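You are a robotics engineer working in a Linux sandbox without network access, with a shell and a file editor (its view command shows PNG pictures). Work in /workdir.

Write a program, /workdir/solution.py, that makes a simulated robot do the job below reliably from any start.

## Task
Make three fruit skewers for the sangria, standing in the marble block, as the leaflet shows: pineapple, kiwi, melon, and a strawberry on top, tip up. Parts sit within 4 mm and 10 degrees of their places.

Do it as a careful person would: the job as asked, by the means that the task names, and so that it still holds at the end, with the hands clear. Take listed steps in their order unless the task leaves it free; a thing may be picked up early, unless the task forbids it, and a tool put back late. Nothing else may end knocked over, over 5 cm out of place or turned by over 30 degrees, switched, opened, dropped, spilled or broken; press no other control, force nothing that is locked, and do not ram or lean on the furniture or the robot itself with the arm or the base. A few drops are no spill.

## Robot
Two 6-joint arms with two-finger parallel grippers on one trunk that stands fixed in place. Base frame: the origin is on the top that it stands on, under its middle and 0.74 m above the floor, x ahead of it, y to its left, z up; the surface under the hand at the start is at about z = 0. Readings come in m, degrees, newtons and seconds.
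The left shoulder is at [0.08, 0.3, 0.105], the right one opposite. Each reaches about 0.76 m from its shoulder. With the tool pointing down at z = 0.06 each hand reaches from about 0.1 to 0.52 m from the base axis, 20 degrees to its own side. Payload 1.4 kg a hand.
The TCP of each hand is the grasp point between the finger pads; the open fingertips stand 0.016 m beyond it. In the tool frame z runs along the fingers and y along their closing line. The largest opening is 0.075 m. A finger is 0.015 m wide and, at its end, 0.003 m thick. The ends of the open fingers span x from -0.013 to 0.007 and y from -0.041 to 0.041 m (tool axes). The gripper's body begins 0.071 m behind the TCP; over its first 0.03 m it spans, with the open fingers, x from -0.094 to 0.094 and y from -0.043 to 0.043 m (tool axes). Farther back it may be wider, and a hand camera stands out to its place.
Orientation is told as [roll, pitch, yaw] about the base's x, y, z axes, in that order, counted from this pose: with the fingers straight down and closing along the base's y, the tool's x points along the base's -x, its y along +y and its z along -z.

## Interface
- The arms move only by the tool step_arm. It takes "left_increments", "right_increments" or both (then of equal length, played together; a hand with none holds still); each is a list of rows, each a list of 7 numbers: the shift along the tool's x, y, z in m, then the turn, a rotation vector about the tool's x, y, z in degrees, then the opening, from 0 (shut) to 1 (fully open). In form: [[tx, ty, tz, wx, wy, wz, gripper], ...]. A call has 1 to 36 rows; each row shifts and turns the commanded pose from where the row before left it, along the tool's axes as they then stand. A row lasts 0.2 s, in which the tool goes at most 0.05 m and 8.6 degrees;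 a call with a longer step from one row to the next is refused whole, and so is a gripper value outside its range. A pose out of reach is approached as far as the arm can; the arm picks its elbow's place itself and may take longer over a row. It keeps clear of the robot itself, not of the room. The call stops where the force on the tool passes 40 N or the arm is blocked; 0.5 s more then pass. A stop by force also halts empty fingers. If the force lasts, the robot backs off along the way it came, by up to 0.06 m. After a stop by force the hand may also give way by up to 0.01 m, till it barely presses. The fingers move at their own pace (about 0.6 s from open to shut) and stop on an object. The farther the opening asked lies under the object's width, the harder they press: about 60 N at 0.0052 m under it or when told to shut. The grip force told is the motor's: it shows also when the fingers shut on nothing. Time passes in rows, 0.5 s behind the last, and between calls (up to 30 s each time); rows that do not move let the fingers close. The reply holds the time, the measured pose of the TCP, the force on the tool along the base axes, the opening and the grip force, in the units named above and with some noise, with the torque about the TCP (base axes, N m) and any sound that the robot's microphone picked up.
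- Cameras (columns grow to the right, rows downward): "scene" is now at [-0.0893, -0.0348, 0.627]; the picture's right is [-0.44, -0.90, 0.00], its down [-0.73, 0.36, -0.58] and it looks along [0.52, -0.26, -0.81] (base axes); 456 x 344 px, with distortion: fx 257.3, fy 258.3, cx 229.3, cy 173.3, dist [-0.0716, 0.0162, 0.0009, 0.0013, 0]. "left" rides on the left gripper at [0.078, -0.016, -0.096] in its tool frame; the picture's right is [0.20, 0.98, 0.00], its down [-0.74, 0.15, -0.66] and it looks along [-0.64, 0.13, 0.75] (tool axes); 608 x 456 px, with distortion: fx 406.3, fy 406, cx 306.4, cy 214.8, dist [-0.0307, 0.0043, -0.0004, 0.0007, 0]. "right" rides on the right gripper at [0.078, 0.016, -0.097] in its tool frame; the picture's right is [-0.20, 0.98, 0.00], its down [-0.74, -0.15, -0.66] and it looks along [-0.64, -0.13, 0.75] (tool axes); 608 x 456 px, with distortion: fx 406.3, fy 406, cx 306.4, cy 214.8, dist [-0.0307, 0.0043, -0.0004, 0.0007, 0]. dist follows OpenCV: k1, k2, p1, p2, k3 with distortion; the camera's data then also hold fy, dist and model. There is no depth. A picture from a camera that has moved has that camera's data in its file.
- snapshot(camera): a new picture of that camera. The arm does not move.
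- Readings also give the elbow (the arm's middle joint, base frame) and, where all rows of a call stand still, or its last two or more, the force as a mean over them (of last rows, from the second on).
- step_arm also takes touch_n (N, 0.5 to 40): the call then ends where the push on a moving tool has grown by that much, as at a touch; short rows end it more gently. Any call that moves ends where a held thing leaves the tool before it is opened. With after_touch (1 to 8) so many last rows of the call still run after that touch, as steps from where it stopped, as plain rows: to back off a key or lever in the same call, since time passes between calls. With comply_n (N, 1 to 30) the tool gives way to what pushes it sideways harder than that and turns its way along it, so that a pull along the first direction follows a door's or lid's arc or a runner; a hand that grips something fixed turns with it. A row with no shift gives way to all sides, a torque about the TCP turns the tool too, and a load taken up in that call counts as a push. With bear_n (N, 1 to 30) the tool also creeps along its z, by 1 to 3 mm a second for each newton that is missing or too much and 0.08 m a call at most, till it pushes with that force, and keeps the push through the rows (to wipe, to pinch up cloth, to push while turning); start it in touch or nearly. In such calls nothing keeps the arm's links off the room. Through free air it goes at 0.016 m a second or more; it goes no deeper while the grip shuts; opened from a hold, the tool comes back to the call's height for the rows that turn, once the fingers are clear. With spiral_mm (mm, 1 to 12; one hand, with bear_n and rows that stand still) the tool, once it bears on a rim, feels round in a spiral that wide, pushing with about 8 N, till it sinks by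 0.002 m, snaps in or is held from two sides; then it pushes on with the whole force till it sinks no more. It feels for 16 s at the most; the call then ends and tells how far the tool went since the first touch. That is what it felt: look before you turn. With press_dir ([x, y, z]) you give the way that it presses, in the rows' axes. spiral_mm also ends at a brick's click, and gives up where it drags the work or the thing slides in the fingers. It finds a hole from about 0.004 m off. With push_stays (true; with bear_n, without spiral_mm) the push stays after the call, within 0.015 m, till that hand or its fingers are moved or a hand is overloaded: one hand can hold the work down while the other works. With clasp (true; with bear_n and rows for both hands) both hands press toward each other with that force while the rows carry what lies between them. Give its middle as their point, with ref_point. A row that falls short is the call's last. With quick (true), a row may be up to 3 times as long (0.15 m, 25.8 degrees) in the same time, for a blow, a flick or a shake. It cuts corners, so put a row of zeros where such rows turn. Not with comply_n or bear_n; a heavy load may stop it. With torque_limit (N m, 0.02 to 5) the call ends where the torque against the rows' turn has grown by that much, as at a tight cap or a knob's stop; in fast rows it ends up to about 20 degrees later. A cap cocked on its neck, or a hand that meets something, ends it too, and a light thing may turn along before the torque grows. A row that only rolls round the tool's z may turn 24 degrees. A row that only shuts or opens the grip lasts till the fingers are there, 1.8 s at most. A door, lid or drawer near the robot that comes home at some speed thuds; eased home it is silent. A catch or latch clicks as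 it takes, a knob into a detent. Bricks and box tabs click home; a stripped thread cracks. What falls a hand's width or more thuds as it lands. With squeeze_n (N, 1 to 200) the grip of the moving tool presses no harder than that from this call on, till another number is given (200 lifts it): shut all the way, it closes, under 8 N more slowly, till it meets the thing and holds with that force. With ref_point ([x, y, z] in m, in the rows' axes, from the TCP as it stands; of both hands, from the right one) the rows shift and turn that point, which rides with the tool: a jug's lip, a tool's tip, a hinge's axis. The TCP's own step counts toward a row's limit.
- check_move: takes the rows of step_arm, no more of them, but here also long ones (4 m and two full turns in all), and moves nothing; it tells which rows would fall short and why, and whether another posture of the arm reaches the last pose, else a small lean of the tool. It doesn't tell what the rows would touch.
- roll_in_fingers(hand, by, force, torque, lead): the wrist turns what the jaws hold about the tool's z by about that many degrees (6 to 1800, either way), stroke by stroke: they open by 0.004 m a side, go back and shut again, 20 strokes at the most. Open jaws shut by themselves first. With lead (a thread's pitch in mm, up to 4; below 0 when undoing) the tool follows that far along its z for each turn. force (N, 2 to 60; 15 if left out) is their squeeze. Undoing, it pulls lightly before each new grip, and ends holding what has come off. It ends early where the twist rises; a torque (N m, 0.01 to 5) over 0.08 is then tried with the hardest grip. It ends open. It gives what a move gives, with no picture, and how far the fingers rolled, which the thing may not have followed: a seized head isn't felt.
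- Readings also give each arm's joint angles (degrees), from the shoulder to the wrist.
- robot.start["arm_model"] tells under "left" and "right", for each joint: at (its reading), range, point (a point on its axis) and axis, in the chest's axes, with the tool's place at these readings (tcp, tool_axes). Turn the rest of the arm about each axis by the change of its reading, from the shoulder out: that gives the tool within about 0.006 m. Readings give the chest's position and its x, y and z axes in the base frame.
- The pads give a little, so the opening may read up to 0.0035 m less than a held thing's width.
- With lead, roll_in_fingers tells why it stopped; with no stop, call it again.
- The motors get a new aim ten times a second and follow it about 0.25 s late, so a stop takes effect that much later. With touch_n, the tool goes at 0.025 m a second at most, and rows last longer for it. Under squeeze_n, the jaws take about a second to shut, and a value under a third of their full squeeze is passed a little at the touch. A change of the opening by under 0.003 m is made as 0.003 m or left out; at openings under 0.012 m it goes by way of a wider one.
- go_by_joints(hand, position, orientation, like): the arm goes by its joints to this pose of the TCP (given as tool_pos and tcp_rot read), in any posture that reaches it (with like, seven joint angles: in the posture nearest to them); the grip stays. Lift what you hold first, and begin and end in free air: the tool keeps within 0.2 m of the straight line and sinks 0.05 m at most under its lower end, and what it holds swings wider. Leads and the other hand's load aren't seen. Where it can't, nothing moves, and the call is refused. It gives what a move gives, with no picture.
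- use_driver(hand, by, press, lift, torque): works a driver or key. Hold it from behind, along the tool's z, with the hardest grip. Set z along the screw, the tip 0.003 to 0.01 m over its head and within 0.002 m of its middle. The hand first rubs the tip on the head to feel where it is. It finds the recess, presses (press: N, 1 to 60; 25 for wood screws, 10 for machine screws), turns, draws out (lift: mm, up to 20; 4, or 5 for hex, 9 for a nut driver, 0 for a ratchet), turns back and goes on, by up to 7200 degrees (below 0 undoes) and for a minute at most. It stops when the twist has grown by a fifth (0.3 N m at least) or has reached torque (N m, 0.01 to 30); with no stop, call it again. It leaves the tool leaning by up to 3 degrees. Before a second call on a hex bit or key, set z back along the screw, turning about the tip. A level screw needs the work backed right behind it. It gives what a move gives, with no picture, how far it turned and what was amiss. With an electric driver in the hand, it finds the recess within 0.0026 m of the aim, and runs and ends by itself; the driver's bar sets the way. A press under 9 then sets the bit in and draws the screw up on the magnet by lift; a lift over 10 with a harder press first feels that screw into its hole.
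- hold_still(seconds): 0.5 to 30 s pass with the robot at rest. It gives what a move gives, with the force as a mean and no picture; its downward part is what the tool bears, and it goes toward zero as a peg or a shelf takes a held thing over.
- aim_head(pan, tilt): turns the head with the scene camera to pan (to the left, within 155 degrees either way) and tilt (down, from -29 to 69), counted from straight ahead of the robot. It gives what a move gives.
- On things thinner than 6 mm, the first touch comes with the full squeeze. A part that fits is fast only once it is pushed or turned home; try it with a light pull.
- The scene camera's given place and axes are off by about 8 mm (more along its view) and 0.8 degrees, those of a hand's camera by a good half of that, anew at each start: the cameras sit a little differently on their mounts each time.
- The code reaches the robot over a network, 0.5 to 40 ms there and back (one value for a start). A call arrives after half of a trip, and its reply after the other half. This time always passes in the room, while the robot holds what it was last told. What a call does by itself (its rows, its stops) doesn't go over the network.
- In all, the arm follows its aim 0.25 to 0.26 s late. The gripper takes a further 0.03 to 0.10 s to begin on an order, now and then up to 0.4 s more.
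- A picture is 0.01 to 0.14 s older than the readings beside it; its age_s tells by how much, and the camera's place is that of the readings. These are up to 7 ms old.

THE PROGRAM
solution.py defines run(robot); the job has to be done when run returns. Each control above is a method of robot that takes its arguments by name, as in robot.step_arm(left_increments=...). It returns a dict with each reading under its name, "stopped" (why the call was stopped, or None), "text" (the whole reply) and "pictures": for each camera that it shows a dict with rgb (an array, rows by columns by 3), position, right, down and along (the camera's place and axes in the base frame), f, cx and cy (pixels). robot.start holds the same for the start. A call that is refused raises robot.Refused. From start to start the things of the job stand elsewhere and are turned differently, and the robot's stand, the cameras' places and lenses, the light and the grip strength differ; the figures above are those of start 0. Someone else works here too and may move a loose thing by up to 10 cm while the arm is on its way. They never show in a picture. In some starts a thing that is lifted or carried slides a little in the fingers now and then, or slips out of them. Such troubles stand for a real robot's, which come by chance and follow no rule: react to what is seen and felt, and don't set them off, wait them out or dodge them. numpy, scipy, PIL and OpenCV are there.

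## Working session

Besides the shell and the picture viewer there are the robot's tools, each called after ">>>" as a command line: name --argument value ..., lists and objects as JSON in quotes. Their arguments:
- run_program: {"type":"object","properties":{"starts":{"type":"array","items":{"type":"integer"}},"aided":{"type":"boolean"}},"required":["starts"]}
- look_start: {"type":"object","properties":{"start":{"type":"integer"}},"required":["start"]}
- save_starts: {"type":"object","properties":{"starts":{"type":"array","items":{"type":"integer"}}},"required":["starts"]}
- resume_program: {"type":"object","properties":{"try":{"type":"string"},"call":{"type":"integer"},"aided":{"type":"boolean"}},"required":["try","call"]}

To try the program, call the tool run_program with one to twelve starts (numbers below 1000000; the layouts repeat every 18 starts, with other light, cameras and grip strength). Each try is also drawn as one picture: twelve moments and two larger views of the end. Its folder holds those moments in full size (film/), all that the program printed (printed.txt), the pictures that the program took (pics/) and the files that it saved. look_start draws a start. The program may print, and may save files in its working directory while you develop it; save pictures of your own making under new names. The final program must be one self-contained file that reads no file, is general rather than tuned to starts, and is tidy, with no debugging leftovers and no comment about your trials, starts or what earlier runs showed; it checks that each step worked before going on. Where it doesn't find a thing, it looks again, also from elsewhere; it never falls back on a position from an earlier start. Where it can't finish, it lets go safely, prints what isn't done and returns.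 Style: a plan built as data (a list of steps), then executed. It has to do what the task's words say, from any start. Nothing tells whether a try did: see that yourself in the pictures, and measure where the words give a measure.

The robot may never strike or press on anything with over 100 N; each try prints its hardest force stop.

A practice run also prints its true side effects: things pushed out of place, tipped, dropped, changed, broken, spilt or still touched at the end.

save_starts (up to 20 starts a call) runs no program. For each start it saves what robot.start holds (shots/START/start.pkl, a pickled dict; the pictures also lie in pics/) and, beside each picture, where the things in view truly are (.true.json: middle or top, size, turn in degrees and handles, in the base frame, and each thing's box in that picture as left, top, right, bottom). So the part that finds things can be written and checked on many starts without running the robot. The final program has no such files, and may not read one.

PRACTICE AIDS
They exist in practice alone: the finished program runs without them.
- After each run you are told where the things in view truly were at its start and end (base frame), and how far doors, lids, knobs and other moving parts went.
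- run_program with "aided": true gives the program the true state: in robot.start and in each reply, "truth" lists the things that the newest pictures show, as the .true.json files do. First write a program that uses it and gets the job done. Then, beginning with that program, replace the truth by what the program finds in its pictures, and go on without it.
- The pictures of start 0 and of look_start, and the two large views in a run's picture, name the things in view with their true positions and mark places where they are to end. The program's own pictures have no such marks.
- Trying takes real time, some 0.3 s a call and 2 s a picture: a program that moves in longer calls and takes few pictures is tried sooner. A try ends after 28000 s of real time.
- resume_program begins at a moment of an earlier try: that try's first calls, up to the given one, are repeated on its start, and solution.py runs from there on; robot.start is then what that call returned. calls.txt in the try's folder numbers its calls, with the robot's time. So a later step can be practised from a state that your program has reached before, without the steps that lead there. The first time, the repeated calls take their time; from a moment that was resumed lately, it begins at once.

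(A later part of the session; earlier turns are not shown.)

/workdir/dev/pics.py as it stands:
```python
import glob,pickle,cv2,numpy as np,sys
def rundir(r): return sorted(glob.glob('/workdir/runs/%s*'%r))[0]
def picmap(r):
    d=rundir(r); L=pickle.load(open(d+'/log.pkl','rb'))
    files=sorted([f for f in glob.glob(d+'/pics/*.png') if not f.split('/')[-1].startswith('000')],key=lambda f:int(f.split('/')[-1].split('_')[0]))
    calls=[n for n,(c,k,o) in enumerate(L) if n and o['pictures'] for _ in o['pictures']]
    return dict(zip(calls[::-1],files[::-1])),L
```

```bash
cd /workdir; cat dev/src/40_arm.py dev/src/50_space.py
```

```text
# ---------------------------------------------------------------- arms

JOINTS = [0, 1, 3, 4, 5, 6]
DEAD_BAND = np.array([0.27, 0.13, 0.56, 0.42, 0.48, 0.33]) * DEG
BAND_PER_TORQUE = np.array([0, 0.085, 0, 0, 0, 0]) * DEG
SLACK = 0.12 * DEG
FULL_OPENING = 75 * MM
LINK_RADIUS = 0.04
PARKED = np.radians([-128, 22, 57, 72, 90, 0])
GRIPPED, SLID = spread(0.8, 0.3, 0.6, 1.5, 2.5, 2), spread(3, 0.6, 3, 4, 10, 4)

Limb = namedtuple('Limb', 'shape pose')


def chain(steps, angles):
    """Frames of the six links and the tool, for joint angles (..., 6)."""
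    spin = np.zeros(angles.shape + (4, 4)) + np.eye(4)
    spin[..., 0, 0] = spin[..., 1, 1] = np.cos(angles)
    spin[..., 1, 0] = np.sin(angles)
    spin[..., 0, 1] = -spin[..., 1, 0]
    frames = np.zeros(angles.shape[:-1] + (7, 4, 4))
    frames[..., :6, :, :] = steps[:6] @ spin
    frames[..., 6, :, :] = steps[6]
    for i in range(1, 7):
        frames[..., i, :, :] = frames[..., i - 1, :, :] @ frames[..., i, :, :]
    return frames


def joint_jacobian(frames, point=None):
    """Shift of a point (the TCP if none is given) and turn of the tool, per joint angle."""
    point = frames[..., 6:, :3, 3] if point is None else point
    axes = frames[..., :6, :3, 2]
    return np.swapaxes(np.concatenate([np.cross(axes, point - frames[..., :6, :3, 3]), axes], -1), -1, -2)


def gap(T, goal):
    """Shift and turn from pose(s) T to the goal, in the room's axes."""
    turn = rotation_vector(goal[..., :3, :3] @ np.swapaxes(T[..., :3, :3], -1, -2))
    return np.concatenate([goal[..., :3, 3] - T[..., :3, 3], turn], -1)


def link_centres(frames):
    """Centres of the balls that stand for an arm's links, from the shoulder to the wrist."""
    joints, share = frames[..., :3, 3], np.linspace(0, 1, 8)[:, None]
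    links = [joints[..., k:k + 1, :] * (1 - share) + joints[..., k + 1:k + 2, :] * share for k in (1, 2)]
    return np.concatenate(links + [joints[..., 4:6, :]], -2)


class Kinematics:
    """One arm as its readings describe it (nominal), and as the belief corrects it."""

    def __init__(self, belief, start, side):
        self.belief, self.side = belief, side
        model = start['arm_model'][side]
        chest = rigid(square_up(start['chest axes']), start['chest position'])
        self.zero = np.radians(model['at'])[JOINTS]
        self.low, self.high = np.radians(model['range'])[JOINTS].T
        homes = [rigid(Rotation.align_vectors([model['axis'][j]], [UP])[0].as_matrix(), model['point'][j])
                 for j in JOINTS]
        homes = chest @ np.array(homes + [rigid(square_up(model['tool_axes']), model['tcp'])])
        self.steps = inverse(np.vstack([[np.eye(4)], homes[:-1]])) @ homes
        self.shoulder, self.sense = homes[0, :3, 3], np.sign(homes[0, 2, 2])
        column = [(0, 0, z, 0.05) for z in (0.02, 0.06)] + [(0, y, -0.04, 0.06) for y in (-0.08, -0.045, 0.045, 0.08)]
        self.base = np.array(column) + (*self.shoulder[:2], 0, 0)
        self.links = [Frame(belief, self.steps[0], spread(3, 3, 2.2, 0.7, 0.7, 1.5))]
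        self.links += [Frame(belief, step, spread(0, 0, 0, 0.15, 0.15, offset))
                       for step, offset in zip(self.steps[1:], (1.2, 1.2, 2.5, 1.5, 2.8))]
        errors = [((0, 0, 0, 0.5, 0.3, 0), (0, 0.05, 0.05, 0.2, 0.3, 0.3)),
                  ((-0.12, -0.02, -0.01, -0.02, -0.05, -0.03), (0.06, 0.04, 0.04, 0.04, 0.05, 0.05)),
                  ((0,) * 6, (0, 0.02, 0.02, 0.06, 0.1, 0.05)), ((0,) * 6, (0.04,) * 6)]
        self.errors = [Unknown(belief, np.radians(mean), np.diag(np.radians(sigma) ** 2)) for mean, sigma in errors]
        self.flex, self.play, self.droop, self.jitter = self.errors
        corners = box((-40, 40), (-40, 40), (-35, 35))
        self.upper_arm = Shape('arm', [Solid(np.vstack([corners, corners + self.steps[2, :3, 3]]))], *[None] * 5)
        self.slack, self.q = np.zeros(6), self.angles(start)
        mount = inverse(self.nominal(self.q)) @ camera_pose(start['pictures'][side])
        self.eye = Frame(belief, mount, spread(3, 3, 4, 0.4, 0.4, 0.4), self)

    def nominal(self, q):
        return chain(self.steps, q - self.zero)[..., 6, :, :]

    def angles(self, reply):
        """Joint angles, made finer with the tool's read pose."""
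        q = np.radians(reply[self.side + '_joint angles'])[JOINTS]
        turned = Rotation.from_euler('xyz', reply[self.side + '_tcp_rot'], degrees=True).as_matrix()
        read = rigid(turned @ pointing(0, 0), reply[self.side + '_tool_pos'])
        frames, weight = chain(self.steps, q - self.zero), 1 / np.repeat([0.1 * MM, 0.04 * DEG], 3)
        rows = np.vstack([joint_jacobian(frames) * weight[:, None], np.eye(6) / (0.035 * DEG)])
        return q + np.linalg.lstsq(rows, np.r_[gap(frames[6], read) * weight, np.zeros(6)], rcond=None)[0]

    def causes(self, q):
        """What each joint's error grows with: gravity's torque, the last motion, the side it hangs on."""
        frames = chain(self.steps, q - self.zero)
        axes, points = frames[..., :6, :2, 2], frames[..., :6, :2, 3]
        hand = (frames[..., 6, :2, :] @ (-0.04, 0, -0.09, 1))[..., None, :]
        centres = np.concatenate([points[..., :1, :], (points[..., 1:3, :] + points[..., 2:4, :]) / 2,
                                  points[..., 4:, :], hand], -2)
        weights = np.triu(np.tile([0, 1.3, 1.0, 0.45, 0.35, 0.6], (6, 1))) * 9.81
        lever = weights @ centres - weights.sum(1)[:, None] * points
        torque = lever[..., 0] * axes[..., 1] - lever[..., 1] * axes[..., 0]
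        return torque, self.slack, np.tanh(torque / 0.05), 1.0

    def frames(self, q):
        """True frames of the links and the tool at the readings q."""
        slip = sum(error.value * cause for error, cause in zip(self.errors, self.causes(q)))
        return chain(np.array([link.value for link in self.links] + [self.steps[6]]), q + slip - self.zero)

    def tool(self, q):
        return self.frames(q)[..., 6, :, :]

    @property
    def pose(self):
        return self.tool(self.q)

    @property
    def balls(self):
        return np.vstack([self.base, np.pad(link_centres(self.frames(self.q)), ((0, 0), (0, 1)), constant_values=LINK_RADIUS)])

    @property
    def limb(self):
        """The upper arm, which may stand in the way of the hand's camera."""
        return Limb(self.upper_arm, self.frames(self.q)[1])

    def twists(self):
        frames, out = self.frames(self.q), np.zeros((6, len(self.belief.cov)))
        for link, before in zip(self.links, [np.eye(4), *frames]):
            out[:, link.slot] = adjoint(before @ link.value)
        turning = joint_jacobian(frames, np.zeros(3))
        for error, cause in zip(self.errors, self.causes(self.q)):
            out[:, error.slot] = turning * cause
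        return out

    def solve(self, goals, seed=None):
        """Readings that put the tool at the goals, and how far (rad) they stay inside the joints' ranges."""
        if seed is None:
            seed = np.zeros(goals.shape[:-2] + (6,)) + np.radians([0, 20, 85, 50, 90, 0])
            seed[..., 0] = self.sense * heading(goals[..., :3, 3] - 0.06 * goals[..., :3, 2] - self.shoulder)
        shape, weight = goals.shape[:-2], np.array([1, 1, 1, 0.2, 0.2, 0.2])
        q, goals = (seed + np.zeros(shape + (6,))).reshape(-1, 6), goals.reshape(-1, 4, 4)
        missed, busy = np.ones(len(q)), np.ones(len(q), bool)
        for count in range(24):
            frames = self.frames(q[busy])
            error = gap(frames[:, 6], goals[busy]) * weight
            rows = np.swapaxes(joint_jacobian(frames), 1, 2) * weight
            step = np.linalg.solve(rows @ np.swapaxes(rows, 1, 2) + 1e-5 * np.eye(6), rows @ error[..., None])[..., 0]
            q[busy] = np.clip(q[busy] + step / (abs(step).max(1, keepdims=True) / 0.5).clip(1), self.low, self.high)
            before, missed[busy] = missed.copy(), norm(error, axis=1)
            busy &= (missed > 2e-5) & ((count < 7) | (missed < 0.95 * before))
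            if not busy.any():
                break
        room = np.where(missed < 2e-4, np.minimum(q - self.low, self.high - q).min(1), -1)
        return q.reshape(shape + (6,)), room.reshape(shape)

    def bearing(self, tool, point):
        """Yaw of a tool pose, counted from the way from the shoulder to a point, and its tilt."""
        return wrap(heading(tool[:3, 1]) - np.pi / 2 - heading(point - self.shoulder)), np.arcsin(-tool[2, 0])

    def passed(self, q):
        """Note that the joints went to q; their slack follows."""
        self.slack, self.q = np.clip(self.slack + (q - self.q) / SLACK, -1, 1), q
        self.jitter.value = np.zeros(6)
        self.jitter.forget(self.jitter.doubt)


class Arm(Kinematics):
    """Moves one arm. A joint stops a dead band short of its command, so commands lead by that much."""

    def __init__(self, robot, belief, side):
        super().__init__(belief, robot.start, side)
        self.robot, self.command, self.grip = robot, self.q, 1.0
        self.hand = Thing(belief, None, np.eye(4), np.zeros((6, 6)), self)
        self.lens = Lens(robot.start['pictures'][side], self.eye)
        self.load, self.calibrated, self.anchored = None, False, False
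        self.note(robot.start)

    def note(self, reply):
        self.passed(self.angles(reply))
        self.opening, self.squeeze = reply[self.side + '_opening'], reply[self.side + '_grasp_force']
        self.hand.shape = hand_shape(round(self.opening / MM, 1))

    def anchor(self):
        """Rows count from the commanded pose; make that known by sending the arm to where it is."""
        if self.anchored:
            return
        here, self.command = self.nominal(self.q), self.q
        angles = Rotation.from_matrix(here[:3, :3] @ pointing(0, 0)).as_euler('xyz', degrees=True)
        try:
            self.note(self.robot.go_by_joints(hand=self.side, position=here[:3, 3].tolist(), orientation=angles.tolist(),
                                              like=np.degrees(np.insert(self.q, 2, 0)).tolist()))
        except self.robot.Refused:
            pass
        self.anchored = True

    def step(self, rows):
        rows = np.c_[rows[:, :3], rows[:, 3:] / DEG, np.full(len(rows), self.grip)]
        reply = self.robot.step_arm(**{self.side + '_increments': rows.tolist()})
        self.note(reply)
        halted = reply['stopped'] or 'out of reach' in reply['text']
        self.anchored &= not halted
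        if self.load and self.squeeze < 0.8:
            raise Trouble(f'the {self.load.shape.name} slipped out of the fingers')
        if halted:
            raise Trouble(f'the {self.side} arm was stopped: {reply["stopped"] or "out of reach"}')

    def send(self, commands):
        for first in range(0, len(commands), 36):
            part = commands[first:first + 36]
            poses = self.nominal(np.vstack([self.command, part]))
            self.command = part[-1]
            self.step(change(poses[:-1], poses[1:]))

    def sample(self, path, spacing, eased=False):
        """Points along straight joint-space legs, so spaced that no part of the hand moves farther between two."""
        fine = np.vstack([np.linspace(a, b, 2 + int(abs(b - a).max() / 0.1))[1:] for a, b in zip(path, path[1:])])
        fine = np.vstack([path[0], fine])
        poses = self.nominal(fine)
        steps = change(poses[:-1], poses[1:])
        sizes = np.max([norm(steps[:, :3], axis=1), 0.3 * norm(steps[:, 3:], axis=1),
                        0.2 * abs(np.diff(fine, axis=0)).max(1)], 0)
        ends = np.r_[0, np.cumsum(sizes + 1e-9)]
        share = np.linspace(0, 1, 2 + int(ends[-1] / spacing * (1.35 if eased else 1)))
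        along = ends[-1] * (0.3 * share + 0.7 * share ** 2 * (3 - 2 * share) if eased else share)
        return np.stack([np.interp(along, ends, joint) for joint in fine.T], 1), along

    def band(self, q):
        return DEAD_BAND + BAND_PER_TORQUE * abs(self.causes(q)[0])

    def catch_up(self, ways):
        """Joints that were just moving (the given ways) trail by their dead band; that shows where the command lies."""
        drift = self.q + ways * self.band(self.q) - self.command
        self.command = self.command + 0.7 * abs(ways) * drift.clip(-0.5 * DEG, 0.5 * DEG)

    def follow(self, legs, stride=0.033):
        """Move through legs (lists of readings), and all but rest at the end of each."""
        self.anchor()
        commands, command, last, travel = [], self.command, self.q, np.zeros(6)
        for leg in legs:
            path = self.sample([self.q, *leg], stride, eased=True)[0][1:]
            for q, band in zip(path, self.band(path)):
                step = (q - last) * (abs(q - last) > 0.08 * DEG)
                command = np.where(step, q + band * np.sign(step), command)
                last, travel = last + step, travel * (travel * step >= 0) + step
                commands.append(command)
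                self.passed(q)
            commands.append(command)
        slack = self.slack
        self.send(np.array(commands))
        self.slack = slack
        self.catch_up(np.sign(travel) * (abs(travel) > DEG))

    def straight(self, goal):
        """Readings along the straight line of the tool to the goal."""
        start = self.pose
        step = change(start, goal)
        count = 2 + int(max(norm(step[:3]) / 0.006, norm(step[3:]) / 0.03))
        share = np.linspace(0, 1, count)[1:, None]
        path, room = self.solve(start @ pose(share * step[:3], share * step[3:]), self.q)
        if room.min() < 0.2 * DEG:
            raise NoWay(f'the {self.side} arm cannot follow a straight line there')
        return path

    def nudge(self, turns):
        """Turn a little the joints that have non-zero entries."""
        self.anchor()
        ways, before = np.sign(turns), self.q
        lacking = (self.band(self.q) - (self.command - self.q) * ways).clip(0)
        backlash = self.play.value * (ways - self.slack) * abs(ways)
        self.send((self.command + turns - backlash + ways * lacking)[None])
        self.catch_up(ways * ((self.q - before) * ways > 0.1 * DEG))

    def settle(self, goal, point, tolerance, free=UP):
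        """Bring a point of the tool to where it is at the goal, with few joints; errors along free count less."""
        weight = np.diag([1, 1, 1, 0.012, 0.012, 0.012])
        weight[:3, :3] -= 0.7 * np.outer(free, free)
        for _ in range(8):
            frames = self.frames(self.q)
            error = weight @ gap(frames[6] @ pose(point), goal @ pose(point))
            if norm(error[:3]) < tolerance:
                break
            rows = weight @ joint_jacobian(frames, carry(frames[6], point))
            used = np.array(list(product((0, 1), repeat=6))[1:])
            parts = rows.T * used[..., None]
            turns = np.linalg.solve(parts @ np.swapaxes(parts, 1, 2) + 2e-5 * np.eye(6), parts @ error[:, None])[..., 0]
            taut = (self.command - self.q) * np.sign(turns) > 0.7 * self.band(self.q)
            scatter = used * np.where(taut, 0.08, 0.16) * DEG * norm(rows, axis=0)
            best = turns[norm(np.c_[turns @ rows.T - error, scatter, 0.0045 * turns], axis=1).argmin()]
            self.nudge(best / max(1, abs(best).max() / (2 * DEG)))

    def open(self, width):
        self.grip = min(width / FULL_OPENING, 1.0)
        self.step(np.zeros((1, 6)))

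    def pinch(self, width, force):
        """Close to about a width, no farther than it takes to press with the force; tells whether they do."""
        for less in (0, 0.7 * MM, 1.4 * MM):
            if less:
                self.open(width + 10 * MM)
            self.open(width - less)
            if self.squeeze > force:
                return True
        return False

    def hold(self, thing, height, pad):
        """Note that the fingers have shut on a thing; they centre the point at this height of its axis."""
        place = inverse(self.pose) @ thing.pose
        place[1, 3] -= carry(place, height * UP)[1]
        about = adjoint(inverse(place) @ pose(pad))
        thing.put(place, about @ SLID @ about.T, self)
        thing.forget(about @ GRIPPED @ about.T)
        self.load = thing


# ---------------------------------------------------------------- clearances and routes

HAND_BACK = [Solid(box((-80, 35), (-36, 36), (-101, -150))), Solid(box((-115, 35), (-36, 36), (-135, -200))),
             Solid(box((-10, 80), (-16, 16), (-104, -122)))]
CAMERA = box((-19, 19), (-17, 17), (-30, 3))
POLE = np.array([(-0.25 * z, 0, z, 0.045) for z in np.arange(0, 0.5, 0.035)])
LEAFLET_LEAN = 28 * DEG


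class Space:
    """The room for one arm, with its fingers at an opening and the balls of a load (tool axes) between them.

    Clearances have three columns: from things, from the table, and of the hand's camera from its own arm.
    """

    def __init__(self, arm, obstacles, wall, opening, load=np.zeros((0, 4))):
        self.arm, self.obstacles, self.wall, self.load = arm, obstacles, wall, load
        self.solids = hand_shape(round(opening / MM)).solids + HAND_BACK + [Solid(carry(arm.eye.value, CAMERA))]
        self.corners = np.vstack([solid.points for solid in self.solids])
        self.margin = np.array([0.018, 0.04, 0.004] if arm.calibrated else [0.035, 0.06, 0.004])

    def clearance(self, q):
        frames, balls = self.arm.frames(q), np.vstack([self.obstacles, self.arm.base])
        tool, links = frames[:, 6], link_centres(frames)
        local = carry(inverse(tool), balls[:, :3])
        close = norm(local - (-0.02, 0, -0.08), axis=2) < 0.22
        points, gaps = local[close], np.full(close.shape, 0.2)
        gaps[close] = np.min([solid.distance(points) for solid in self.solids]
                             + [(cdist(points, self.load[:, :3]) - self.load[:, 3]).min(1, initial=0.2)], 0)
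        link_gaps = cdist(links.reshape(-1, 3), self.obstacles[:, :3]) - self.obstacles[:, 3] - LINK_RADIUS
        outer = np.concatenate([carry(tool, self.corners), carry(tool, self.load[:, :3]) - self.load[:, 3:] * UP], 1)
        wall_gaps = (self.wall - outer[..., 0]) * np.cos(LEAFLET_LEAN) + outer[..., 2] * np.sin(LEAFLET_LEAN)
        things = np.min([(gaps - balls[:, 3]).min(1), link_gaps.reshape(len(q), -1).min(1), wall_gaps.min(1)], 0)
        camera = carry(tool, carry(self.arm.eye.value, [(0, 0, -0.013)]))
        return np.c_[things, outer[..., 2].min(1) - PLATE_FLOOR, norm(links[:, :8] - camera, axis=2).min(1) - 0.08]

    def rate(self, poses, least):
        """Readings for each row of tool poses and its cost: infinite if it is out of reach or less clear than least."""
        q, room = self.arm.solve(poses)
        room, clear = room.min(1), np.full((len(q), 3), -1.0)
        reached = room > 1.2 * DEG
        if reached.any():
            clear[reached] = self.clearance(q[reached].reshape(-1, 6)).reshape(reached.sum(), -1, 3).min(1)
        cost = (1 - np.c_[room, clear[:, ::2]] / (12 * DEG, 0.03, 0.02)).clip(0) ** 2 @ (2, 3, 2)
        cost += 0.5 * (q[:, -1, 4] - np.pi / 2) ** 2 + 0.3 * q[:, -1, 5] ** 2
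        return q, np.where((clear > (least, MM, 0)).all(1), cost, np.inf)

    def route(self, goal, random):
        """Corners of a short path to the goal that keeps the margin, or near its ends as much as they allow."""
        arm, ends = self.arm, np.array([self.arm.q, goal])
        end_poses, end_gaps = arm.tool(ends), self.clearance(ends) - 1.5 * MM

        def free_part(a, b):
            """How far the straight way from a to b is free, and whether that is all of it."""
            q = arm.sample([a, b], 0.008)[0]
            tools = arm.tool(q)
            apart = np.stack([norm(change(end, tools) * (1, 1, 1, 0.1, 0.1, 0.1), axis=1) for end in end_poses], 1)
            needed = np.minimum((end_gaps + (apart[..., None] - (0.025, 0, 0.025)).clip(0) * (0.2, 0.4, 0.2)).min(1), margin)
            count = (self.clearance(q) >= needed).all(1).cumprod().sum()
            return q[:count], count == len(q)

        def shortened(path):
            if len(path) == 1:
                return []
            skip = next(k for k in range(len(path) - 1, 0, -1) if k == 1 or free_part(path[0], path[k])[1])
            return [path[skip]] + shortened(path[skip:])

        trees = [[[end]] for end in ends]
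        for attempt in range(300):
            side, margin = attempt % 2, self.margin * (np.interp(attempt, (30, 130), (1, 0.45)), 1, 1)
            branch = trees[side][random.integers(len(trees[side]))]
            if attempt:
                shift = random.normal((0, 0, 1, 0, 0, 0), (0.5, 0.5, 0.4, 1.5, 1.5, 3)) * random.uniform(0.03, 0.1)
                rows = joint_jacobian(arm.frames(branch[-1]))
                target = branch[-1] + np.linalg.solve(rows.T @ rows + 1e-3 * np.eye(6), rows.T @ shift)
                steps = free_part(branch[-1], target.clip(arm.low + DEG, arm.high - DEG))[0]
                if len(steps) < 3:
                    continue
                branch = branch + [steps[-1]]
                trees[side].append(branch)
            others = trees[1 - side]
            for other in [others[-1], min(others, key=lambda other: norm(other[-1] - branch[-1]))][:len(others)]:
                if free_part(branch[-1], other[-1])[1]:
                    return shortened((branch + other[::-1])[::1 - 2 * side])
        raise NoWay(f'no free way for the {arm.side} arm')
```

```bash
cd /workdir; cat dev/src/60_scene.py dev/src/70_job.py; cat dev/tail.py; cat dev/build.sh
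```

```text
# ---------------------------------------------------------------- the scene

ON_TABLE, IN_SLOT = spread(12, 12, 0.2, 0.05, 0.05, 4), spread(1.5, 1.5, 0.7, 4.5, 4.5, 0)
ON_PLATE = spread(8, 8, 0.8, 0.7, 0.7, 15)
IN_HOLE, ON_SKEWER = spread(0.5, 0.5, 0.7, 1.5, 1.5, 0), spread(1.2, 1.2, 1.5, 3, 3, 12)
LEAST_SHARE = {'hand': 0.6, 'block': 0.7, 'holder': 0.5, 'skewer': 0.55}
CALIBRATION_VIEWS = [(0, 10, 0.32), (45, 20, 0.3), (80, 0, 0.28), (0, 35, 0.27), (-45, 25, 0.3), (-80, 5, 0.28)]


class Scene:
    """What is known of the things on the table, and the moves that serve to look at them."""

    def __init__(self, robot):
        self.robot, self.belief, self.random = robot, Belief(), np.random.default_rng(1)
        self.arms = [Arm(robot, self.belief, side) for side in ('right', 'left')]
        self.head = Frame(self.belief, np.eye(4), np.zeros((6, 6)))
        self.head_eye = Frame(self.belief, np.eye(4), spread(6, 6, 9, 0.7, 0.7, 0.7), self.head)
        self.outlooks = cycle([(0, 0), (30, 0), (-30, 0), (0, 12), (60, 0), (-55, 8)])
        self.block = self.holder = None
        self.loose, self.stacks, self.hints, self.wall = [], [[] for _ in HOLES], [], 1.0

    def things(self):
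        return [thing for thing in [self.block, self.holder, *self.loose, *sum(self.stacks, [])] if thing]

    def spare(self, shape):
        return [thing for thing in self.loose if thing.shape is shape]

    # ---- moving

    def space(self, arm, opening=None, load=None, without=()):
        """The room for an arm as it is, or as it would be with another opening or load (shape, place in the tool)."""
        other = self.arms[arm is self.arms[0]]
        obstacles = np.vstack([POLE, other.base] + [thing.balls for thing in self.things() if thing not in without])
        if not load and arm.load and arm.load not in without:
            load = arm.load.shape, arm.load.value
        balls = np.c_[carry(load[1], load[0].balls[:, :3]), load[0].balls[:, 3]] if load else np.zeros((0, 4))
        return Space(arm, obstacles, self.wall, opening or arm.opening, balls)

    def go(self, arm, q):
        """Take a free way to the readings q; the other arm gets out of the way first."""
        if q is not PARKED:
            self.park(self.arms[arm is self.arms[0]])
        arm.follow([[corner] for corner in self.space(arm).route(q, self.random)])

    def park(self, arm):
        if abs(arm.q - PARKED).max() > 5 * DEG:
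            self.go(arm, PARKED)

    def go_best(self, arm, goals, costs):
        """Go to the cheapest of the goals to which there is a way, and tell which that was."""
        for index in np.argsort(costs)[:4]:
            if np.isfinite(costs[index]):
                try:
                    self.go(arm, goals[index])
                    return index
                except NoWay:
                    continue
        raise NoWay(f'the {arm.side} arm cannot get there')

    def draw_back(self, arm):
        """Lift the hand a little and pull it toward its shoulder, away from whatever it may be near."""
        goal = arm.pose
        outward = (goal[:3, 3] - arm.shoulder) * (1, 1, 0)
        goal[:3, 3] -= outward * max(0, 1 - 0.25 / norm(outward))
        goal[2, 3] = 0.15
        arm.follow([arm.straight(goal)])

    def withdraw(self, arm):
        """Take the open fingers straight off what stands between them, by the way that has the most room."""
        tool = arm.pose
        ways = [tool[:3, :3] @ (np.sin(angle), 0, -np.cos(angle)) for angle in np.arange(-45, 91, 15) * DEG]
        poses = np.array([pose(np.outer((0.015, 0.03, 0.045), way)) @ tool for way in ways])
        space = self.space(arm)
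        q, costs = space.rate(poses, min(3 * MM, space.clearance(arm.q[None])[0, 0] - MM))
        if np.isfinite(costs).any():
            arm.follow([q[(costs - 100 * space.clearance(q[:, 2])[:, 0]).argmin()]], 0.015)

    def view(self, arm, wanted, point, yaw=0.0, tilt=20 * DEG, distance=0.28):
        """Point the hand's camera at a point, as nearly from the wished side as there is room for."""
        wish, latitude = np.array([yaw, tilt, distance, 0, 0]), np.array([0.5, 0.3, 0.06, 0.025, 0.03])
        strays = self.random.normal(size=(700, 5)) * np.linspace(0.1, 2.5, 700)[:, None]
        views = (wish + strays * latitude).clip((-2, -0.4, 0.17, -0.06, -0.015), (2, 1.0, 0.42, 0.06, 0.1))
        turns, lens = pointing(heading(point - arm.shoulder) + views[:, 0], views[:, 1]), arm.eye.value[:3, 3]
        rays = np.c_[np.zeros(len(views)), views[:, 3:]] + (0.06 if arm.load else 0.035) * UP - lens
        aims = lens + views[:, 2:3] * rays / norm(rays, axis=1, keepdims=True)
        space = self.space(arm)
        q, costs = space.rate(rigid(turns, point - np.einsum('nij,nj->ni', turns, aims))[:, None], space.margin[0])
        costs = 0.5 * costs + (((views - wish) / latitude) ** 2).sum(1)
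        best = np.argsort(costs)[:np.isfinite(costs).sum()]
        best = best[::1 + len(best) // 80][:24]
        hidden = [sum((1 - self.in_sight(arm, q[index, 0], thing)) ** 2 for thing in wanted) for index in best]
        self.go_best(arm, q[best, 0], costs[best] + 10 * np.array(hidden))

    # ---- looking

    def besides(self, thing):
        everything = [other for arm in self.arms for other in (arm.hand, arm.load, arm.limb) if other] + self.things()
        return [other for other in everything if other is not thing]

    def in_sight(self, arm, q, thing):
        """The share of a thing's outline that the hand's camera would see at the readings q."""
        here, arm.q = arm.q, q
        outline = arm.lens.outline(thing.shape, thing.pose, arm.lens.blockers(thing.shape, thing.pose, self.besides(thing)), 9)
        arm.q = here
        return len(outline.pixels) / max(outline.whole, 1)

    @staticmethod
    def blind_spot(picture, thing):
        """What one picture cannot tell of a thing's pose; fruit gives in a grip, so its size says little there."""
        shape = thing.shape
        ray = carry(inverse(thing.pose), picture.eye.pose[:3, 3]) - min(shape.height / 2, COLLAR) * UP
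        cov = np.diag(np.repeat([0.2 * MM, 0.2 * MM / max(shape.height, shape.width)], 3) ** 2)
        squeezed = isinstance(thing.parent, Arm) and shape.name in PAINTS
        cov[:3, :3] += np.outer(ray, ray) * (0.06 if squeezed else 0.002) ** 2
        if shape is SKEWER:
            across = np.cross(ray, UP) / norm(ray[:2])
            cov[3:, 3:] += np.outer(across, across) * DEG ** 2
        return cov

    def measure(self, picture, thing, doubting=True):
        """Find a thing in a picture and learn from it; doubting allows that it has shifted. None if it is out of sight."""
        others, jacobian, floor = self.besides(thing), thing.seen_from(picture.eye), self.blind_spot(picture, thing)
        for doubt in [share * thing.doubt for share in (0, 0.1, 1)][:3 if doubting else 1]:
            cov = jacobian @ self.belief.cov @ jacobian.T + doubt
            fit = picture.fit(thing.shape, thing.pose, 2 * (cov + floor), others, self.random)
            if fit is None:
                return None
            information, error = fit.information
            information = np.linalg.solve(np.eye(6) + information @ floor, information)
            surprise = error @ np.linalg.solve(np.eye(6) + information @ cov, information @ error)
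            self.trace(thing, fit, surprise, doubt)
            if fit.share > LEAST_SHARE.get(thing.shape.name, 0.65) and fit.paint > 0.15 and surprise < 22:
                thing.loosen(doubt)
                self.belief.update(jacobian, information, error)
                return True
        return False

    def trace(self, *_):
        pass

    def snapshot(self, camera, eye):
        data = self.robot.snapshot(camera=camera)['pictures'][camera]
        if eye is self.head_eye:
            self.head.value = camera_pose(data)
        return Picture(data, eye)

    def look(self, arm, *wanted):
        """Take a picture with a hand's camera and measure what it shows; tells which wanted things it does not."""
        picture = self.picture = self.snapshot(arm.side, arm.eye)
        if not arm.calibrated:
            self.measure(picture, arm.hand, False)
        order = sorted({arm.load or self.block, self.block, *wanted}, key=lambda thing: (thing is not arm.load, -thing.shape.balls[:, :3].max(), thing.slot.start))
        found = {thing: self.measure(picture, thing, thing in wanted) for thing in order}
        back = inverse(arm.eye.pose)
        middles = {thing: carry(back, thing.point(thing.shape.height / 2)) for thing in self.things()}
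        shown = [thing for thing, at in middles.items() if thing not in found and picture.inside(picture.project(at))]
        for thing in sorted(shown, key=lambda thing: norm(middles[thing]))[:4]:
            self.measure(picture, thing, False)
        return [thing for thing in wanted if found[thing] is False or thing is wanted[0] and not found[thing]]

    def see(self, arm, *wanted):
        missing = self.look(arm, *wanted)
        if missing:
            raise Unseen(missing[0])

    def inspect(self, arm, wanted, point, yaw=0.0, tilt=20 * DEG, distance=0.28):
        """See things round a point; if need be, from other sides too."""
        for aside in (0, 35, -35):
            self.view(arm, wanted, point, yaw + aside * DEG, tilt, distance)
            missing = self.look(arm, *wanted)
            if not missing:
                return
        raise Unseen(missing[0])

    def unsure(self, arm, thing):
        jacobian = thing.seen_from(arm.eye)[:3]
        return np.trace(jacobian @ self.belief.cov @ jacobian.T) > (6 * MM) ** 2

    def calibrate(self, arm):
        """Learn an arm's errors from views of the block."""
        for yaw, tilt, distance in [] if arm.calibrated else CALIBRATION_VIEWS:
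            self.inspect(arm, [self.block], self.block.point(BLOCK.height), yaw * DEG, tilt * DEG, distance)
        arm.calibrated = True

    def nearest_arm(self, point):
        return min(self.arms, key=lambda arm: max(norm((point - arm.shoulder)[:2]), 0.45) - 0.08 * arm.calibrated
                   + 0.01 * norm(point - arm.shoulder))

    # ---- finding

    def locate(self, picture, shape, known):
        """The block or the holder as the head's camera shows it, or None."""
        robot = np.vstack([POLE] + [arm.balls for arm in self.arms])
        best, found = 1.35, None
        for score, guess in TopView(picture, 0.7 * shape.height, robot).stands(shape)[:4]:
            fit = picture.fit(shape, guess, spread(10, 10, 3, 1, 1, 5), [], self.random)
            apart = norm(guess[:2, 3] - self.block.pose[:2, 3]) if shape is HOLDER else 0
            worth = score + fit.share - 1.5 * max(0, apart - 0.3) if fit else 0
            if worth > best:
                best, found = worth, fit.pose
        if found is None:
            return None
        before = heading(known.pose[:3, 0]) if known else 0
        place = pose(found[:3, 3] * (1, 1, 0), (before + wrap(heading(found[:3, 0]) - before, np.pi)) * UP)
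        if not known:
            known = Thing(self.belief, shape, place, ON_TABLE)
        elif norm(change(known.pose, place) / np.sqrt(ON_TABLE.diagonal()).clip(0.01)) > 1:
            known.put(place, ON_TABLE)
        return known

    def survey(self):
        """Find the block and the holder with the head's camera, and note what looks like fruit."""
        for arm in self.arms:
            self.park(arm)
        block = holder = None
        for _ in range(6):
            pan, tilt = np.add(self.robot.start['head pan, tilt'], next(self.outlooks)).tolist()
            self.robot.aim_head(pan=pan, tilt=min(tilt, 68))
            picture = self.snapshot('scene', self.head_eye)
            top = TopView(picture, 0.02)
            self.hints += [(score, shape, point) for shape in FRUITS for score, point in top.fruit(shape)]
            block = block or self.locate(picture, BLOCK, self.block)
            self.block = block or self.block
            holder = holder or block and self.locate(picture, HOLDER, self.holder)
            self.holder = holder or self.holder
            if block and holder:
                self.wall = max(thing.pose[0, 3] for thing in self.things()) + 0.03
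                return
        raise Trouble(f'the {"holder" if block else "block"} is nowhere to be seen')

    def discover(self, picture):
        """Take up the fruit that a picture shows and that is not known yet."""
        top = TopView(picture, 0.018)
        for shape in FRUITS:
            for _, point in top.fruit(shape):
                known = [thing.pose[:3, 3] for thing in self.loose]
                if norm(point - picture.eye.pose[:3, 3]) > 0.45 or known and cdist([point], known).min() < 0.03:
                    continue
                guesses = [pose((*point[:2], PLATE_FLOOR), yaw * DEG * UP) for yaw in ([0] if shape.round else [0, 30, 60])]
                fits = [picture.fit(shape, guess, ON_PLATE, self.things(), self.random) for guess in guesses]
                fit = max(filter(None, fits), key=lambda fit: fit.share, default=None)
                if fit and fit.share > 0.75 and fit.paint > 0.25 and fit.edges > 25:
                    place = pose((*fit.pose[:2, 3], PLATE_FLOOR), heading(fit.pose[:3, 0]) * UP)
                    self.loose.append(Thing(self.belief, shape, place, ON_PLATE))
                    if not self.measure(picture, self.loose[-1]):
                        self.loose.pop()
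        self.wall = max(thing.pose[0, 3] for thing in self.things()) + 0.03

    def gather(self, shape, count):
        """Look wherever a fruit of this kind may be, until so many loose ones are known."""
        for _ in range(10):
            known = [thing.pose[:3, 3] for thing in self.things()]
            self.hints = [hint for hint in self.hints if cdist([hint[2]], known).min() > 0.04 and hint[2][0] < self.wall + 0.12]
            if len(self.spare(shape)) >= count:
                return
            hints = [(score + 0.5 * (kind is shape), *point) for score, kind, point in self.hints if kind is shape or score > 0.6]
            if not hints:
                self.survey()
                continue
            point = np.array(max(hints)[1:])
            self.hints = [hint for hint in self.hints if norm(hint[2] - point) > 0.04]
            arm = self.nearest_arm(point)
            self.calibrate(arm)
            try:
                self.view(arm, [], point, distance=0.3)
            except NoWay:
                continue
            self.look(arm)
            self.discover(self.picture)


# ---------------------------------------------------------------- the job

# The pad point (tool axes) meets the thing's axis at this height; tilts are the tool's lean from that axis.
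Grasp = namedtuple('Grasp', 'pad height tilts best_tilt force')
FRUIT_GRASP = Grasp(np.array([0, 0, 10 * MM]), 11 * MM, np.arange(12, 49, 6) * DEG, 27 * DEG, 1.8)
SKEWER_GRASP = Grasp(np.array([-3 * MM, 0, 8 * MM]), 94 * MM, np.arange(8, 39, 5) * DEG, 12 * DEG, 8)
< truncated lines 280-312 >
...ip(off, -2 * DEG, 2 * DEG)
    return twist, np.minimum(-2 * ENGAGED + 0.12 * abs(twist), 0.075)


class Job(Scene):
    """The skills. Each one checks its result, and can be begun again from where a failure left things."""

    def seat(self, shape, hole):
        """Where a part goes: what carries it, the axis in that frame, and the heights of the rim and of its place."""
        if shape is SKEWER:
            return self.block, pose((HOLES[hole] * MM, 0, 0)), BLOCK.height, HOLE_FLOOR
        skewer, *beneath = self.stacks[hole]
        return skewer, np.eye(4), SKEWER.height, COLLAR + sum(fruit.shape.height for fruit in beneath)

    def pickups(self, arm, thing):
        """Yaws, and the readings and costs (tilts by yaws) of taking a thing up."""
        shape, place, tilts = thing.shape, thing.pose, grasp_of(thing.shape).tilts
        natural = heading((place[:3, 3] - arm.shoulder) @ place[:3, :3])
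        yaws = natural + YAWS[::2] if shape.round else natural - wrap(natural, np.pi / 2) + np.array([-90, 0, 90]) * DEG
        tools = place @ hand_on(shape, *np.reshape(np.meshgrid(yaws, tilts), (2, -1)))
        poses = np.stack([approach(shape, tools), lifted(shape, tools), tools], 1)
        q, costs = self.space(arm, opening_for(shape), without=[thing]).rate(poses, 7 * MM)
        return yaws, q[:, 0].reshape(len(tilts), -1, 6), costs.reshape(len(tilts), -1)

    def deliveries(self, arm, shape, hole, grips):
        """Yaws, and the readings and costs (grips by yaws) of bringing a part, held by each grip, to its seat."""
        base, axis, rim, place = self.seat(shape, hole)
        frame = base.pose @ axis
        yaws = heading((frame[:3, 3] - arm.shoulder) @ frame[:3, :3]) - heading(grips[0, :3, 2]) + YAWS
        twist, depth = twist_for(shape, yaws)
        if shape is SKEWER:
            stations = [(2 * HOVER, yaws), (0, yaws), (place - rim, yaws)]
        else:
            stations = [(HOVER, yaws), (ENGAGED, yaws), ((ENGAGED - depth) / 2, yaws + twist / 2), (-depth, yaws + twist)]
        places = [pose(np.outer(rim + height, UP), np.outer(yaw, UP)) for height, yaw in stations]
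        poses = frame @ np.stack(places, 1) @ grips[:, None, None]
        q, costs = self.space(arm, shape.width + 0.014, without=[arm.load]).rate(poses.reshape(-1, len(places), 4, 4), 7 * MM)
        return yaws, q[:, 0], costs.reshape(len(grips), -1) + 4 * abs(twist)

    def choose(self, shape, hole):
        """The arm, part and tilt for this hole that leave the most for the holes still to come."""
        things, grasp = self.spare(shape), grasp_of(shape)
        level = len(self.stacks[hole])
        holes = [hole] + [other for other, stack in enumerate(self.stacks) if other != hole and len(stack) == level]
        costs = []
        for arm in self.arms:
            up = np.array([self.pickups(arm, thing)[2].min(1) for thing in things])
            down = np.array([self.deliveries(arm, shape, other, hand_on(shape, 0, grasp.tilts))[2].min(1) for other in holes])
            bother = 2 * (not arm.calibrated) + 0.3 * (abs(arm.q - PARKED).max() < 5 * DEG)
            costs.append(up + down[:, None] + ((grasp.tilts - grasp.best_tilt) / (14 * DEG)) ** 2 + bother)
        costs = np.array(costs)
        table = costs.min((0, 3)).clip(max=100)
        table[0] = 1.1 * table[0] - 200
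        pick = linear_sum_assignment(table)[1][0]
        side, tilt = np.unravel_index(costs[:, 0, pick].argmin(), costs[:, 0, pick].shape)
        if np.isinf(costs[side, 0, pick, tilt]):
            raise Trouble(f'no {shape.name} can be brought there')
        return self.arms[side], things[pick], tilt

    def take(self, arm, thing, tilt):
        """Pick a thing up with one of its grasp's tilts."""
        shape, grasp = thing.shape, grasp_of(thing.shape)
        arm.open(opening_for(shape))
        yaws, q, costs = self.pickups(arm, thing)
        grip = hand_on(shape, yaws[self.go_best(arm, q[tilt], costs[tilt])], grasp.tilts[tilt])
        for _ in range(3):
            self.see(arm, thing)
            start = approach(shape, thing.pose @ grip)
            if norm(change(arm.pose, start)[:3]) < 6 * MM:
                break
            arm.follow([arm.straight(start)])
        path = arm.straight(thing.pose @ grip)
        if self.space(arm, without=[thing]).clearance(path)[:, 0].min() < 3 * MM:
            raise Trouble(f'something stands too near the {shape.name}')
        arm.follow([path], 0.012)
        arm.settle(thing.pose @ grip, grasp.pad, 1.0 * MM, arm.pose[:3, 1])
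        if not arm.pinch(PINCHES[shape.name], grasp.force) or arm.opening > shape.width + 3 * MM:
            arm.open(opening_for(shape))
            arm.follow([arm.straight(start)], 0.012)
            raise Trouble(f'the fingers missed the {shape.name}')
        self.loose.remove(thing)
        arm.hold(thing, grasp.height, grasp.pad)
        arm.follow([arm.straight(lifted(shape, arm.pose))], 0.012)

    def join(self, arm, hole):
        """Put the part in the hand into its hole or onto its skewer, and let go."""
        part, shape = arm.load, arm.load.shape
        base, axis, rim, place = self.seat(shape, hole)
        if self.unsure(arm, base):
            q, costs = self.deliveries(arm, shape, hole, inverse(part.value)[None])[1:]
            point, tool = carry(base.pose @ axis, 0.05 * UP), arm.tool(q[costs.argmin()])
            self.inspect(arm, [base, part, self.block], point, *arm.bearing(tool, point), 0.27)
        yaws, q, costs = self.deliveries(arm, shape, hole, inverse(part.value)[None])
        yaw = yaws[self.go_best(arm, q, costs[0])]
        twist, depth = twist_for(shape, yaw)
        ahead = (inverse(base.pose @ axis) @ arm.pose)[:3, 2] * (1, 1, 0)

        def tool_at(height):
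            turned = yaw + np.interp(height - rim, (-depth, ENGAGED), (twist, 0))
            return base.pose @ axis @ pose(aim + height * UP, turned * UP) @ inverse(part.value)

        def offset():
            return (inverse(base.pose @ axis) @ part.pose)[:3, 3] - aim - rim * UP

        # The camera judges worst along its line of sight, so a part that does not go on is tried nearer and farther.
        for aim in np.outer((0, 2.8, -2.8, 5.5, -5.5), ahead * MM / norm(ahead)):
            self.see(arm, base, part)
            arm.follow([arm.straight(tool_at(rim + CLOSE))], 0.005)
            for _ in range(4):
                arm.settle(tool_at(rim + CLOSE), part.value[:3, 3], 0.5 * MM)
                self.see(arm, base, part)
                if norm(offset()[:2]) < 1.0 * MM and abs(offset()[2] - CLOSE) < 2.5 * MM:
                    break
            else:
                raise Trouble(f'the {shape.name} does not come to rest over its place')
            above = pose((HOVER - CLOSE) * UP) @ arm.pose
            arm.follow([arm.straight(tool_at(rim + ENGAGED))], 0.004)
            if not self.look(arm, base, part) and offset()[2] < ENGAGED / 2 and norm((offset() + aim / 2)[:2]) < 4 * MM:
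                break
            arm.follow([arm.straight(above)], 0.008)
        else:
            raise Trouble(f'the {shape.name} does not go on')
        heights = np.linspace(rim + offset()[2], place + MM, 16)[1:]
        poses = np.array([tool_at(height) for height in heights])[:, None]
        q, costs = self.space(arm, shape.width + 0.014, without=[part]).rate(poses, 6 * MM)
        way_down = q[:np.isfinite(costs).cumprod().sum(), 0]
        if len(way_down):
            arm.follow([way_down], 0.008)
        turned = heading((inverse(base.pose) @ part.pose)[:3, 0])
        arm.load = None
        arm.open(shape.width + 0.014 + 0.016 * (shape is SKEWER))
        part.put(axis @ pose(place * UP, turned * UP * (shape is not SKEWER)), IN_HOLE if shape is SKEWER else ON_SKEWER, base)
        self.stacks[hole].append(part)
        self.withdraw(arm)

    # ---- steps

    def prepare(self):
        """Get the arms out of the way, find everything and learn the errors of the arm that is nearest."""
        for arm in self.arms:
            if not arm.anchored and abs(arm.q - PARKED).max() > 5 * DEG:
                self.draw_back(arm)
                self.park(arm)
        self.survey()
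        if not self.spare(SKEWER):
            self.loose += [Thing(self.belief, SKEWER, pose((x * MM, 0, SLOT_FLOOR)), IN_SLOT, self.holder) for x in SLOTS]
        arm = self.nearest_arm(self.block.point(0))
        self.calibrate(arm)
        self.inspect(arm, [self.holder, *self.spare(SKEWER)], self.holder.point(0.05), distance=0.32)
        for shape in FRUITS:
            self.gather(shape, len(HOLES))
        self.order = sorted(range(len(HOLES)), key=lambda hole: -norm(carry(self.block.pose, (HOLES[hole] * MM, 0, 0)) - arm.shoulder))

    def add(self, shape, rank):
        """Add a part to the skewer of this rank, counted from the far end of the block."""
        hole = self.order[rank]
        level = (SKEWER, *FRUITS).index(shape)
        if len(self.stacks[hole]) < level:
            raise Blocked('what belongs beneath it is missing')
        arm = next((arm for arm in self.arms if arm.load), None)
        if len(self.stacks[hole]) == level:
            if not arm:
                if shape is not SKEWER:
                    self.gather(shape, 1)
                if not self.spare(shape):
                    raise Trouble(f'no {shape.name} is to be found')
                arm, thing, tilt = self.choose(shape, hole)
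                self.calibrate(arm)
                self.take(arm, thing, tilt)
            self.join(arm, hole)
        part = self.stacks[hole][level]
        arm = arm or self.nearest_arm(part.point(0))
        point = part.point(0.05 * (shape is SKEWER))
        self.inspect(arm, [part, self.stacks[hole][0], self.block], point, arm.bearing(arm.pose, point)[0], 25 * DEG, 0.26)

    def finish(self):
        for arm in self.arms:
            self.park(arm)

    def recover(self, trouble):
        """Bring what is known up to date after a failure."""
        for arm in self.arms:
            if arm.load and arm.squeeze < 0.8:
                self.hints.append((1, arm.load.shape, arm.load.point(0) * (1, 1, 0)))
                arm.load = None
        thing = getattr(trouble, 'thing', None)
        if thing in self.loose and thing.shape is not SKEWER:
            self.loose.remove(thing)
            self.hints.append((1, thing.shape, thing.point(0)))
        elif thing:
            self.survey()


Step = namedtuple('Step', 'text skill arguments')
PLAN = ([Step('finding the block, the skewers and the fruit', Job.prepare, ())]
        + [Step(f'{shape.name} {rank + 1}', Job.add, (shape, rank)) for shape in (SKEWER, *FRUITS) for rank in range(3)]
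        + [Step('taking the hands away', Job.finish, ())])
ATTEMPTS = 5


def run(robot):
    job, undone = Job(robot), []
    for step in PLAN:
        trouble = None
        for _ in range(ATTEMPTS):
            try:
                if trouble:
                    job.recover(trouble)
                step.skill(job, *step.arguments)
                break
            except Trouble as error:
                trouble = error
                print(f'{step.text}: {trouble}')
        else:
            undone.append(step.text)
            break
    print('Not done: ' + ', '.join(undone) if undone else 'All three skewers are made.')


import pickle,time,traceback,builtins
LOG=[]; OUT=open('log.txt','w'); np.set_printoptions(linewidth=200,suppress=True,precision=1)
def say(*a): builtins.print('%d'%(len(LOG)-1),*a,file=OUT,flush=True)
def print(*a): say('PRINT',*a); builtins.print('[%d]'%(len(LOG)-1),*a)
class Rec:
    def __init__(self, robot):
        self.r = robot; self.start = robot.start; self.Refused = robot.Refused
        LOG.append(('start', {}, robot.start))
    def __getattr__(self, n):
        f = getattr(self.r, n)
        def g(**k):
            o = f(**k); s=dict(o); s['pictures']={c:{a:b for a,b in d.items() if a!='rgb'} for c,d in o['pictures'].items()}; LOG.append((n, k, s))
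            if o['stopped']: say('STOPPED',o['stopped'])
            return o
        return g
LINE=[]; STATES={}; JOB=[]
def _trace(self,thing,fit,surprise,doubt): LINE.append('%s%s %.2f/%d%s c%d'%(thing.shape.name[:2],'' if not doubt.any() else '?',fit.share,fit.edges,'' if thing.shape.name not in PAINTS else ' p%.1f'%fit.paint,surprise))
Scene.trace=_trace
_measure=Scene.measure
def measure(self,picture,thing,doubting=True):
    r=_measure(self,picture,thing,doubting); LINE.append({True:'|',False:'X|',None:thing.shape.name[:2]+' hid|'}[r]); return r
Scene.measure=measure
def state(self,eye):
    return dict(eye=eye.pose,things=[(t.shape.name,t.pose,t.shape.solids[0].points[0,0] if 0 else 0) for t in self.besides(None) if t.shape.name!='arm'],openings=[a.opening for a in self.arms])
_look=Scene.look
def look(self,arm,*w):
    LINE.clear(); r=_look(self,arm,*w); say('  look',arm.side[0],' '.join(LINE),'' if not arm.load else 'H%s %.0f'%((carry(arm.load.value,grasp_of(arm.load.shape).height*UP)-grasp_of(arm.load.shape).pad)/MM,np.degrees(np.arctan2(arm.load.value[0,2],-arm.load.value[2,2])))); LINE.clear(); STATES[len(LOG)-1]=state(self,arm.eye); return r
Scene.look=look
_disc=Scene.discover
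def discover(self,p):
    n=len(self.loose); _disc(self,p); say('  discover',' '.join(LINE),[(t.shape.name[:2],(t.pose[:2,3]/MM).round().tolist()) for t in self.loose[n:]]); LINE.clear(); STATES[len(LOG)-1]=state(self,p.eye)
Scene.discover=discover
def logged(cls,name,after):
    f=getattr(cls,name)
    def g(self,*a,**k):
        n=len(LOG); r=f(self,*a,**k); s=after(self,len(LOG)-n,r,*a)
        if s: say(name,s)
        return r
    setattr(cls,name,g)
logged(Job,'choose',lambda s,n,r,sh,h:'%s hole %d %s at %s tilt %d t=%ds'%(sh.name,h,r[0].side,(r[1].pose[:3,3]/MM).round(),r[2],time.time()-T0))
logged(Arm,'settle',lambda s,n,r,g,p,*a:'%d calls, left %s'%(n,(carry(g,p)-carry(s.pose,p))/MM))
logged(Arm,'pinch',lambda s,n,r,*a:'%s'%[(round(o[s.side+'_opening']/MM,1),o[s.side+'_grasp_force']) for c,k,o in LOG[-n::2]])
logged(Scene,'survey',lambda s,n,r:'%s %s'%(s.block.pose[:2,3]/MM,s.holder.pose[:2,3]/MM))
_follow=Arm.follow
def follow(self,legs,*a):
    _follow(self,legs,*a); goal=legs[-1][-1]; say('  move %s %d legs to'%(self.side[0],len(legs)),np.degrees(goal).round(),(self.pose[:3,3]/MM).round(),'off',gap(self.pose,self.tool(goal))[:3]/MM,'F',LOG[-1][2][self.side+'_ft_force'])
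Arm.follow=follow
_init=Scene.__init__
def init(self,robot): _init(self,robot); JOB.append(self)
Scene.__init__=init
_run=run; T0=time.time()
def run(robot):
    try: _run(Rec(robot))
    except Exception: s=traceback.format_exc(); say(s); builtins.print(s[-500:])
    finally:
        say('cpu',time.process_time(),'real',time.time()-T0); pickle.dump(LOG,open('log.pkl','wb')); pickle.dump(STATES,open('states.pkl','wb'))
cd /workdir; cat dev/src/*.py dev/tail.py "$@" > solution.py; python3 -m py_compile solution.py
```

```bash
cd /workdir; sed -n 1,45p dev/src/70_job.py; ls runs; cat dev/sheet.py | head -60
```

```text
# ---------------------------------------------------------------- the job

# The pad point (tool axes) meets the thing's axis at this height; tilts are the tool's lean from that axis.
Grasp = namedtuple('Grasp', 'pad height tilts best_tilt force')
FRUIT_GRASP = Grasp(np.array([0, 0, 10 * MM]), 11 * MM, np.arange(12, 49, 6) * DEG, 27 * DEG, 1.8)
SKEWER_GRASP = Grasp(np.array([-3 * MM, 0, 8 * MM]), 94 * MM, np.arange(8, 39, 5) * DEG, 12 * DEG, 8)
PINCHES = {'skewer': 1.3 * MM, 'pineapple': 27.8 * MM, 'kiwi': 37.4 * MM, 'melon': 27.8 * MM, 'strawberry': 30.2 * MM}
HOVER, CLOSE, ENGAGED = 10 * MM, 4 * MM, -7 * MM
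YAWS = np.r_[-90:-30:15, -32, -25:26:5, 32, 45:91:15] * DEG


def grasp_of(shape):
    return SKEWER_GRASP if shape is SKEWER else FRUIT_GRASP


def hand_on(shape, yaw, tilt):
    """Pose(s) of the tool in the frame of the thing that it holds."""
    grasp = grasp_of(shape)
    return rigid(pointing(yaw, tilt), grasp.height * UP) @ pose(-grasp.pad)


def approach(shape, tool):
    """Where the tool starts from to take a thing: level for a skewer, else along the fingers."""
    return pose(-0.05 * tool[..., :3, 2] * (1, 1, 0) / norm(tool[..., :2, 2], axis=-1, keepdims=True)) @ tool \
        if shape is SKEWER else tool @ pose(-0.075 * UP)


def lifted(shape, tool):
    return pose((0.032 if shape is SKEWER else 0.045) * UP) @ tool


def opening_for(shape):
    return shape.width + (0.03 if shape is SKEWER else 0.022)


def twist_for(shape, yaw):
    """The turn that sets a square part, threaded at a yaw, in line with the block, and the depth that it takes."""
    off = wrap(-yaw, np.pi / 2) * (not shape.round)
    twist = off - np.clip(off, -2 * DEG, 2 * DEG)
    return twist, np.minimum(-2 * ENGAGED + 0.12 * abs(twist), 0.075)


class Job(Scene):
002_start1
003_start0
004_start0
005_start13
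005_start3
005_start8
006_start8
007_start8
008_start8
009_start8
010_start21
010_start4
011_start18
011_start20
011_start21
011_start26
011_start29
011_start30
011_start31
011_start32
011_start35
012_start8
013_start8
014_start0
014_start14
014_start3
014_start8
exec(open('/workdir/dev/lib.py').read()); exec(open('/workdir/dev/pics.py').read())
# sheet.py RUN cols scale [o] [cX0,Y0,X1,Y1] calls...
run,cols,sc=sys.argv[1],int(sys.argv[2]),float(sys.argv[3]); M,L=picmap(run); rest=sys.argv[4:]
S=pickle.load(open(rundir(run)+'/states.pkl','rb')) if 'o' in rest else {}
crop=[list(map(int,a[1:].split(','))) for a in rest if a[0]=='c']
calls=[]
for a in rest:
    if a[0].isdigit():
        lo,hi=map(int,(a.split('-')*2)[:2]); calls+=[n for n in sorted(M) if lo<=n<=hi]
SH={s.name:s for s in (BLOCK,HOLDER,SKEWER,*FRUITS)}
class E_: pass
ims=[]
for n in calls:
    im=cv2.imread(M[n]); cam=list(L[n][2]['pictures'])[0]; d=dict(L[n][2]['pictures'][cam],rgb=im)
    im=cv2.resize(im,None,fx=sc,fy=sc,interpolation=cv2.INTER_AREA if sc<1 else cv2.INTER_CUBIC)
    if n in S:
        e=E_(); e.pose=S[n]['eye']; lens=Lens(d,e); ops=iter(S[n]['openings'])
        for name,P,_ in S[n]['things']:
            sh=hand_shape(round(next(ops)/MM,1)) if name=='hand' else SH[name]
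            for p in lens.outline(sh,P,[],6).pixels: cv2.circle(im,tuple(int(round(v)) for v in ((p+.5)*sc-.5)*16),12,(255,255,0),-1,cv2.LINE_AA,4)
    if cam!='scene': im=im[::-1,::-1].copy()
    if crop: x0,y0,x1,y1=[int(v*sc) for v in crop[0]]; im=im[y0:y1,x0:x1].copy()
    cv2.putText(im,str(n),(4,14),0,0.5,(0,255,255),1); ims.append(im)
tile(ims,cols)
```

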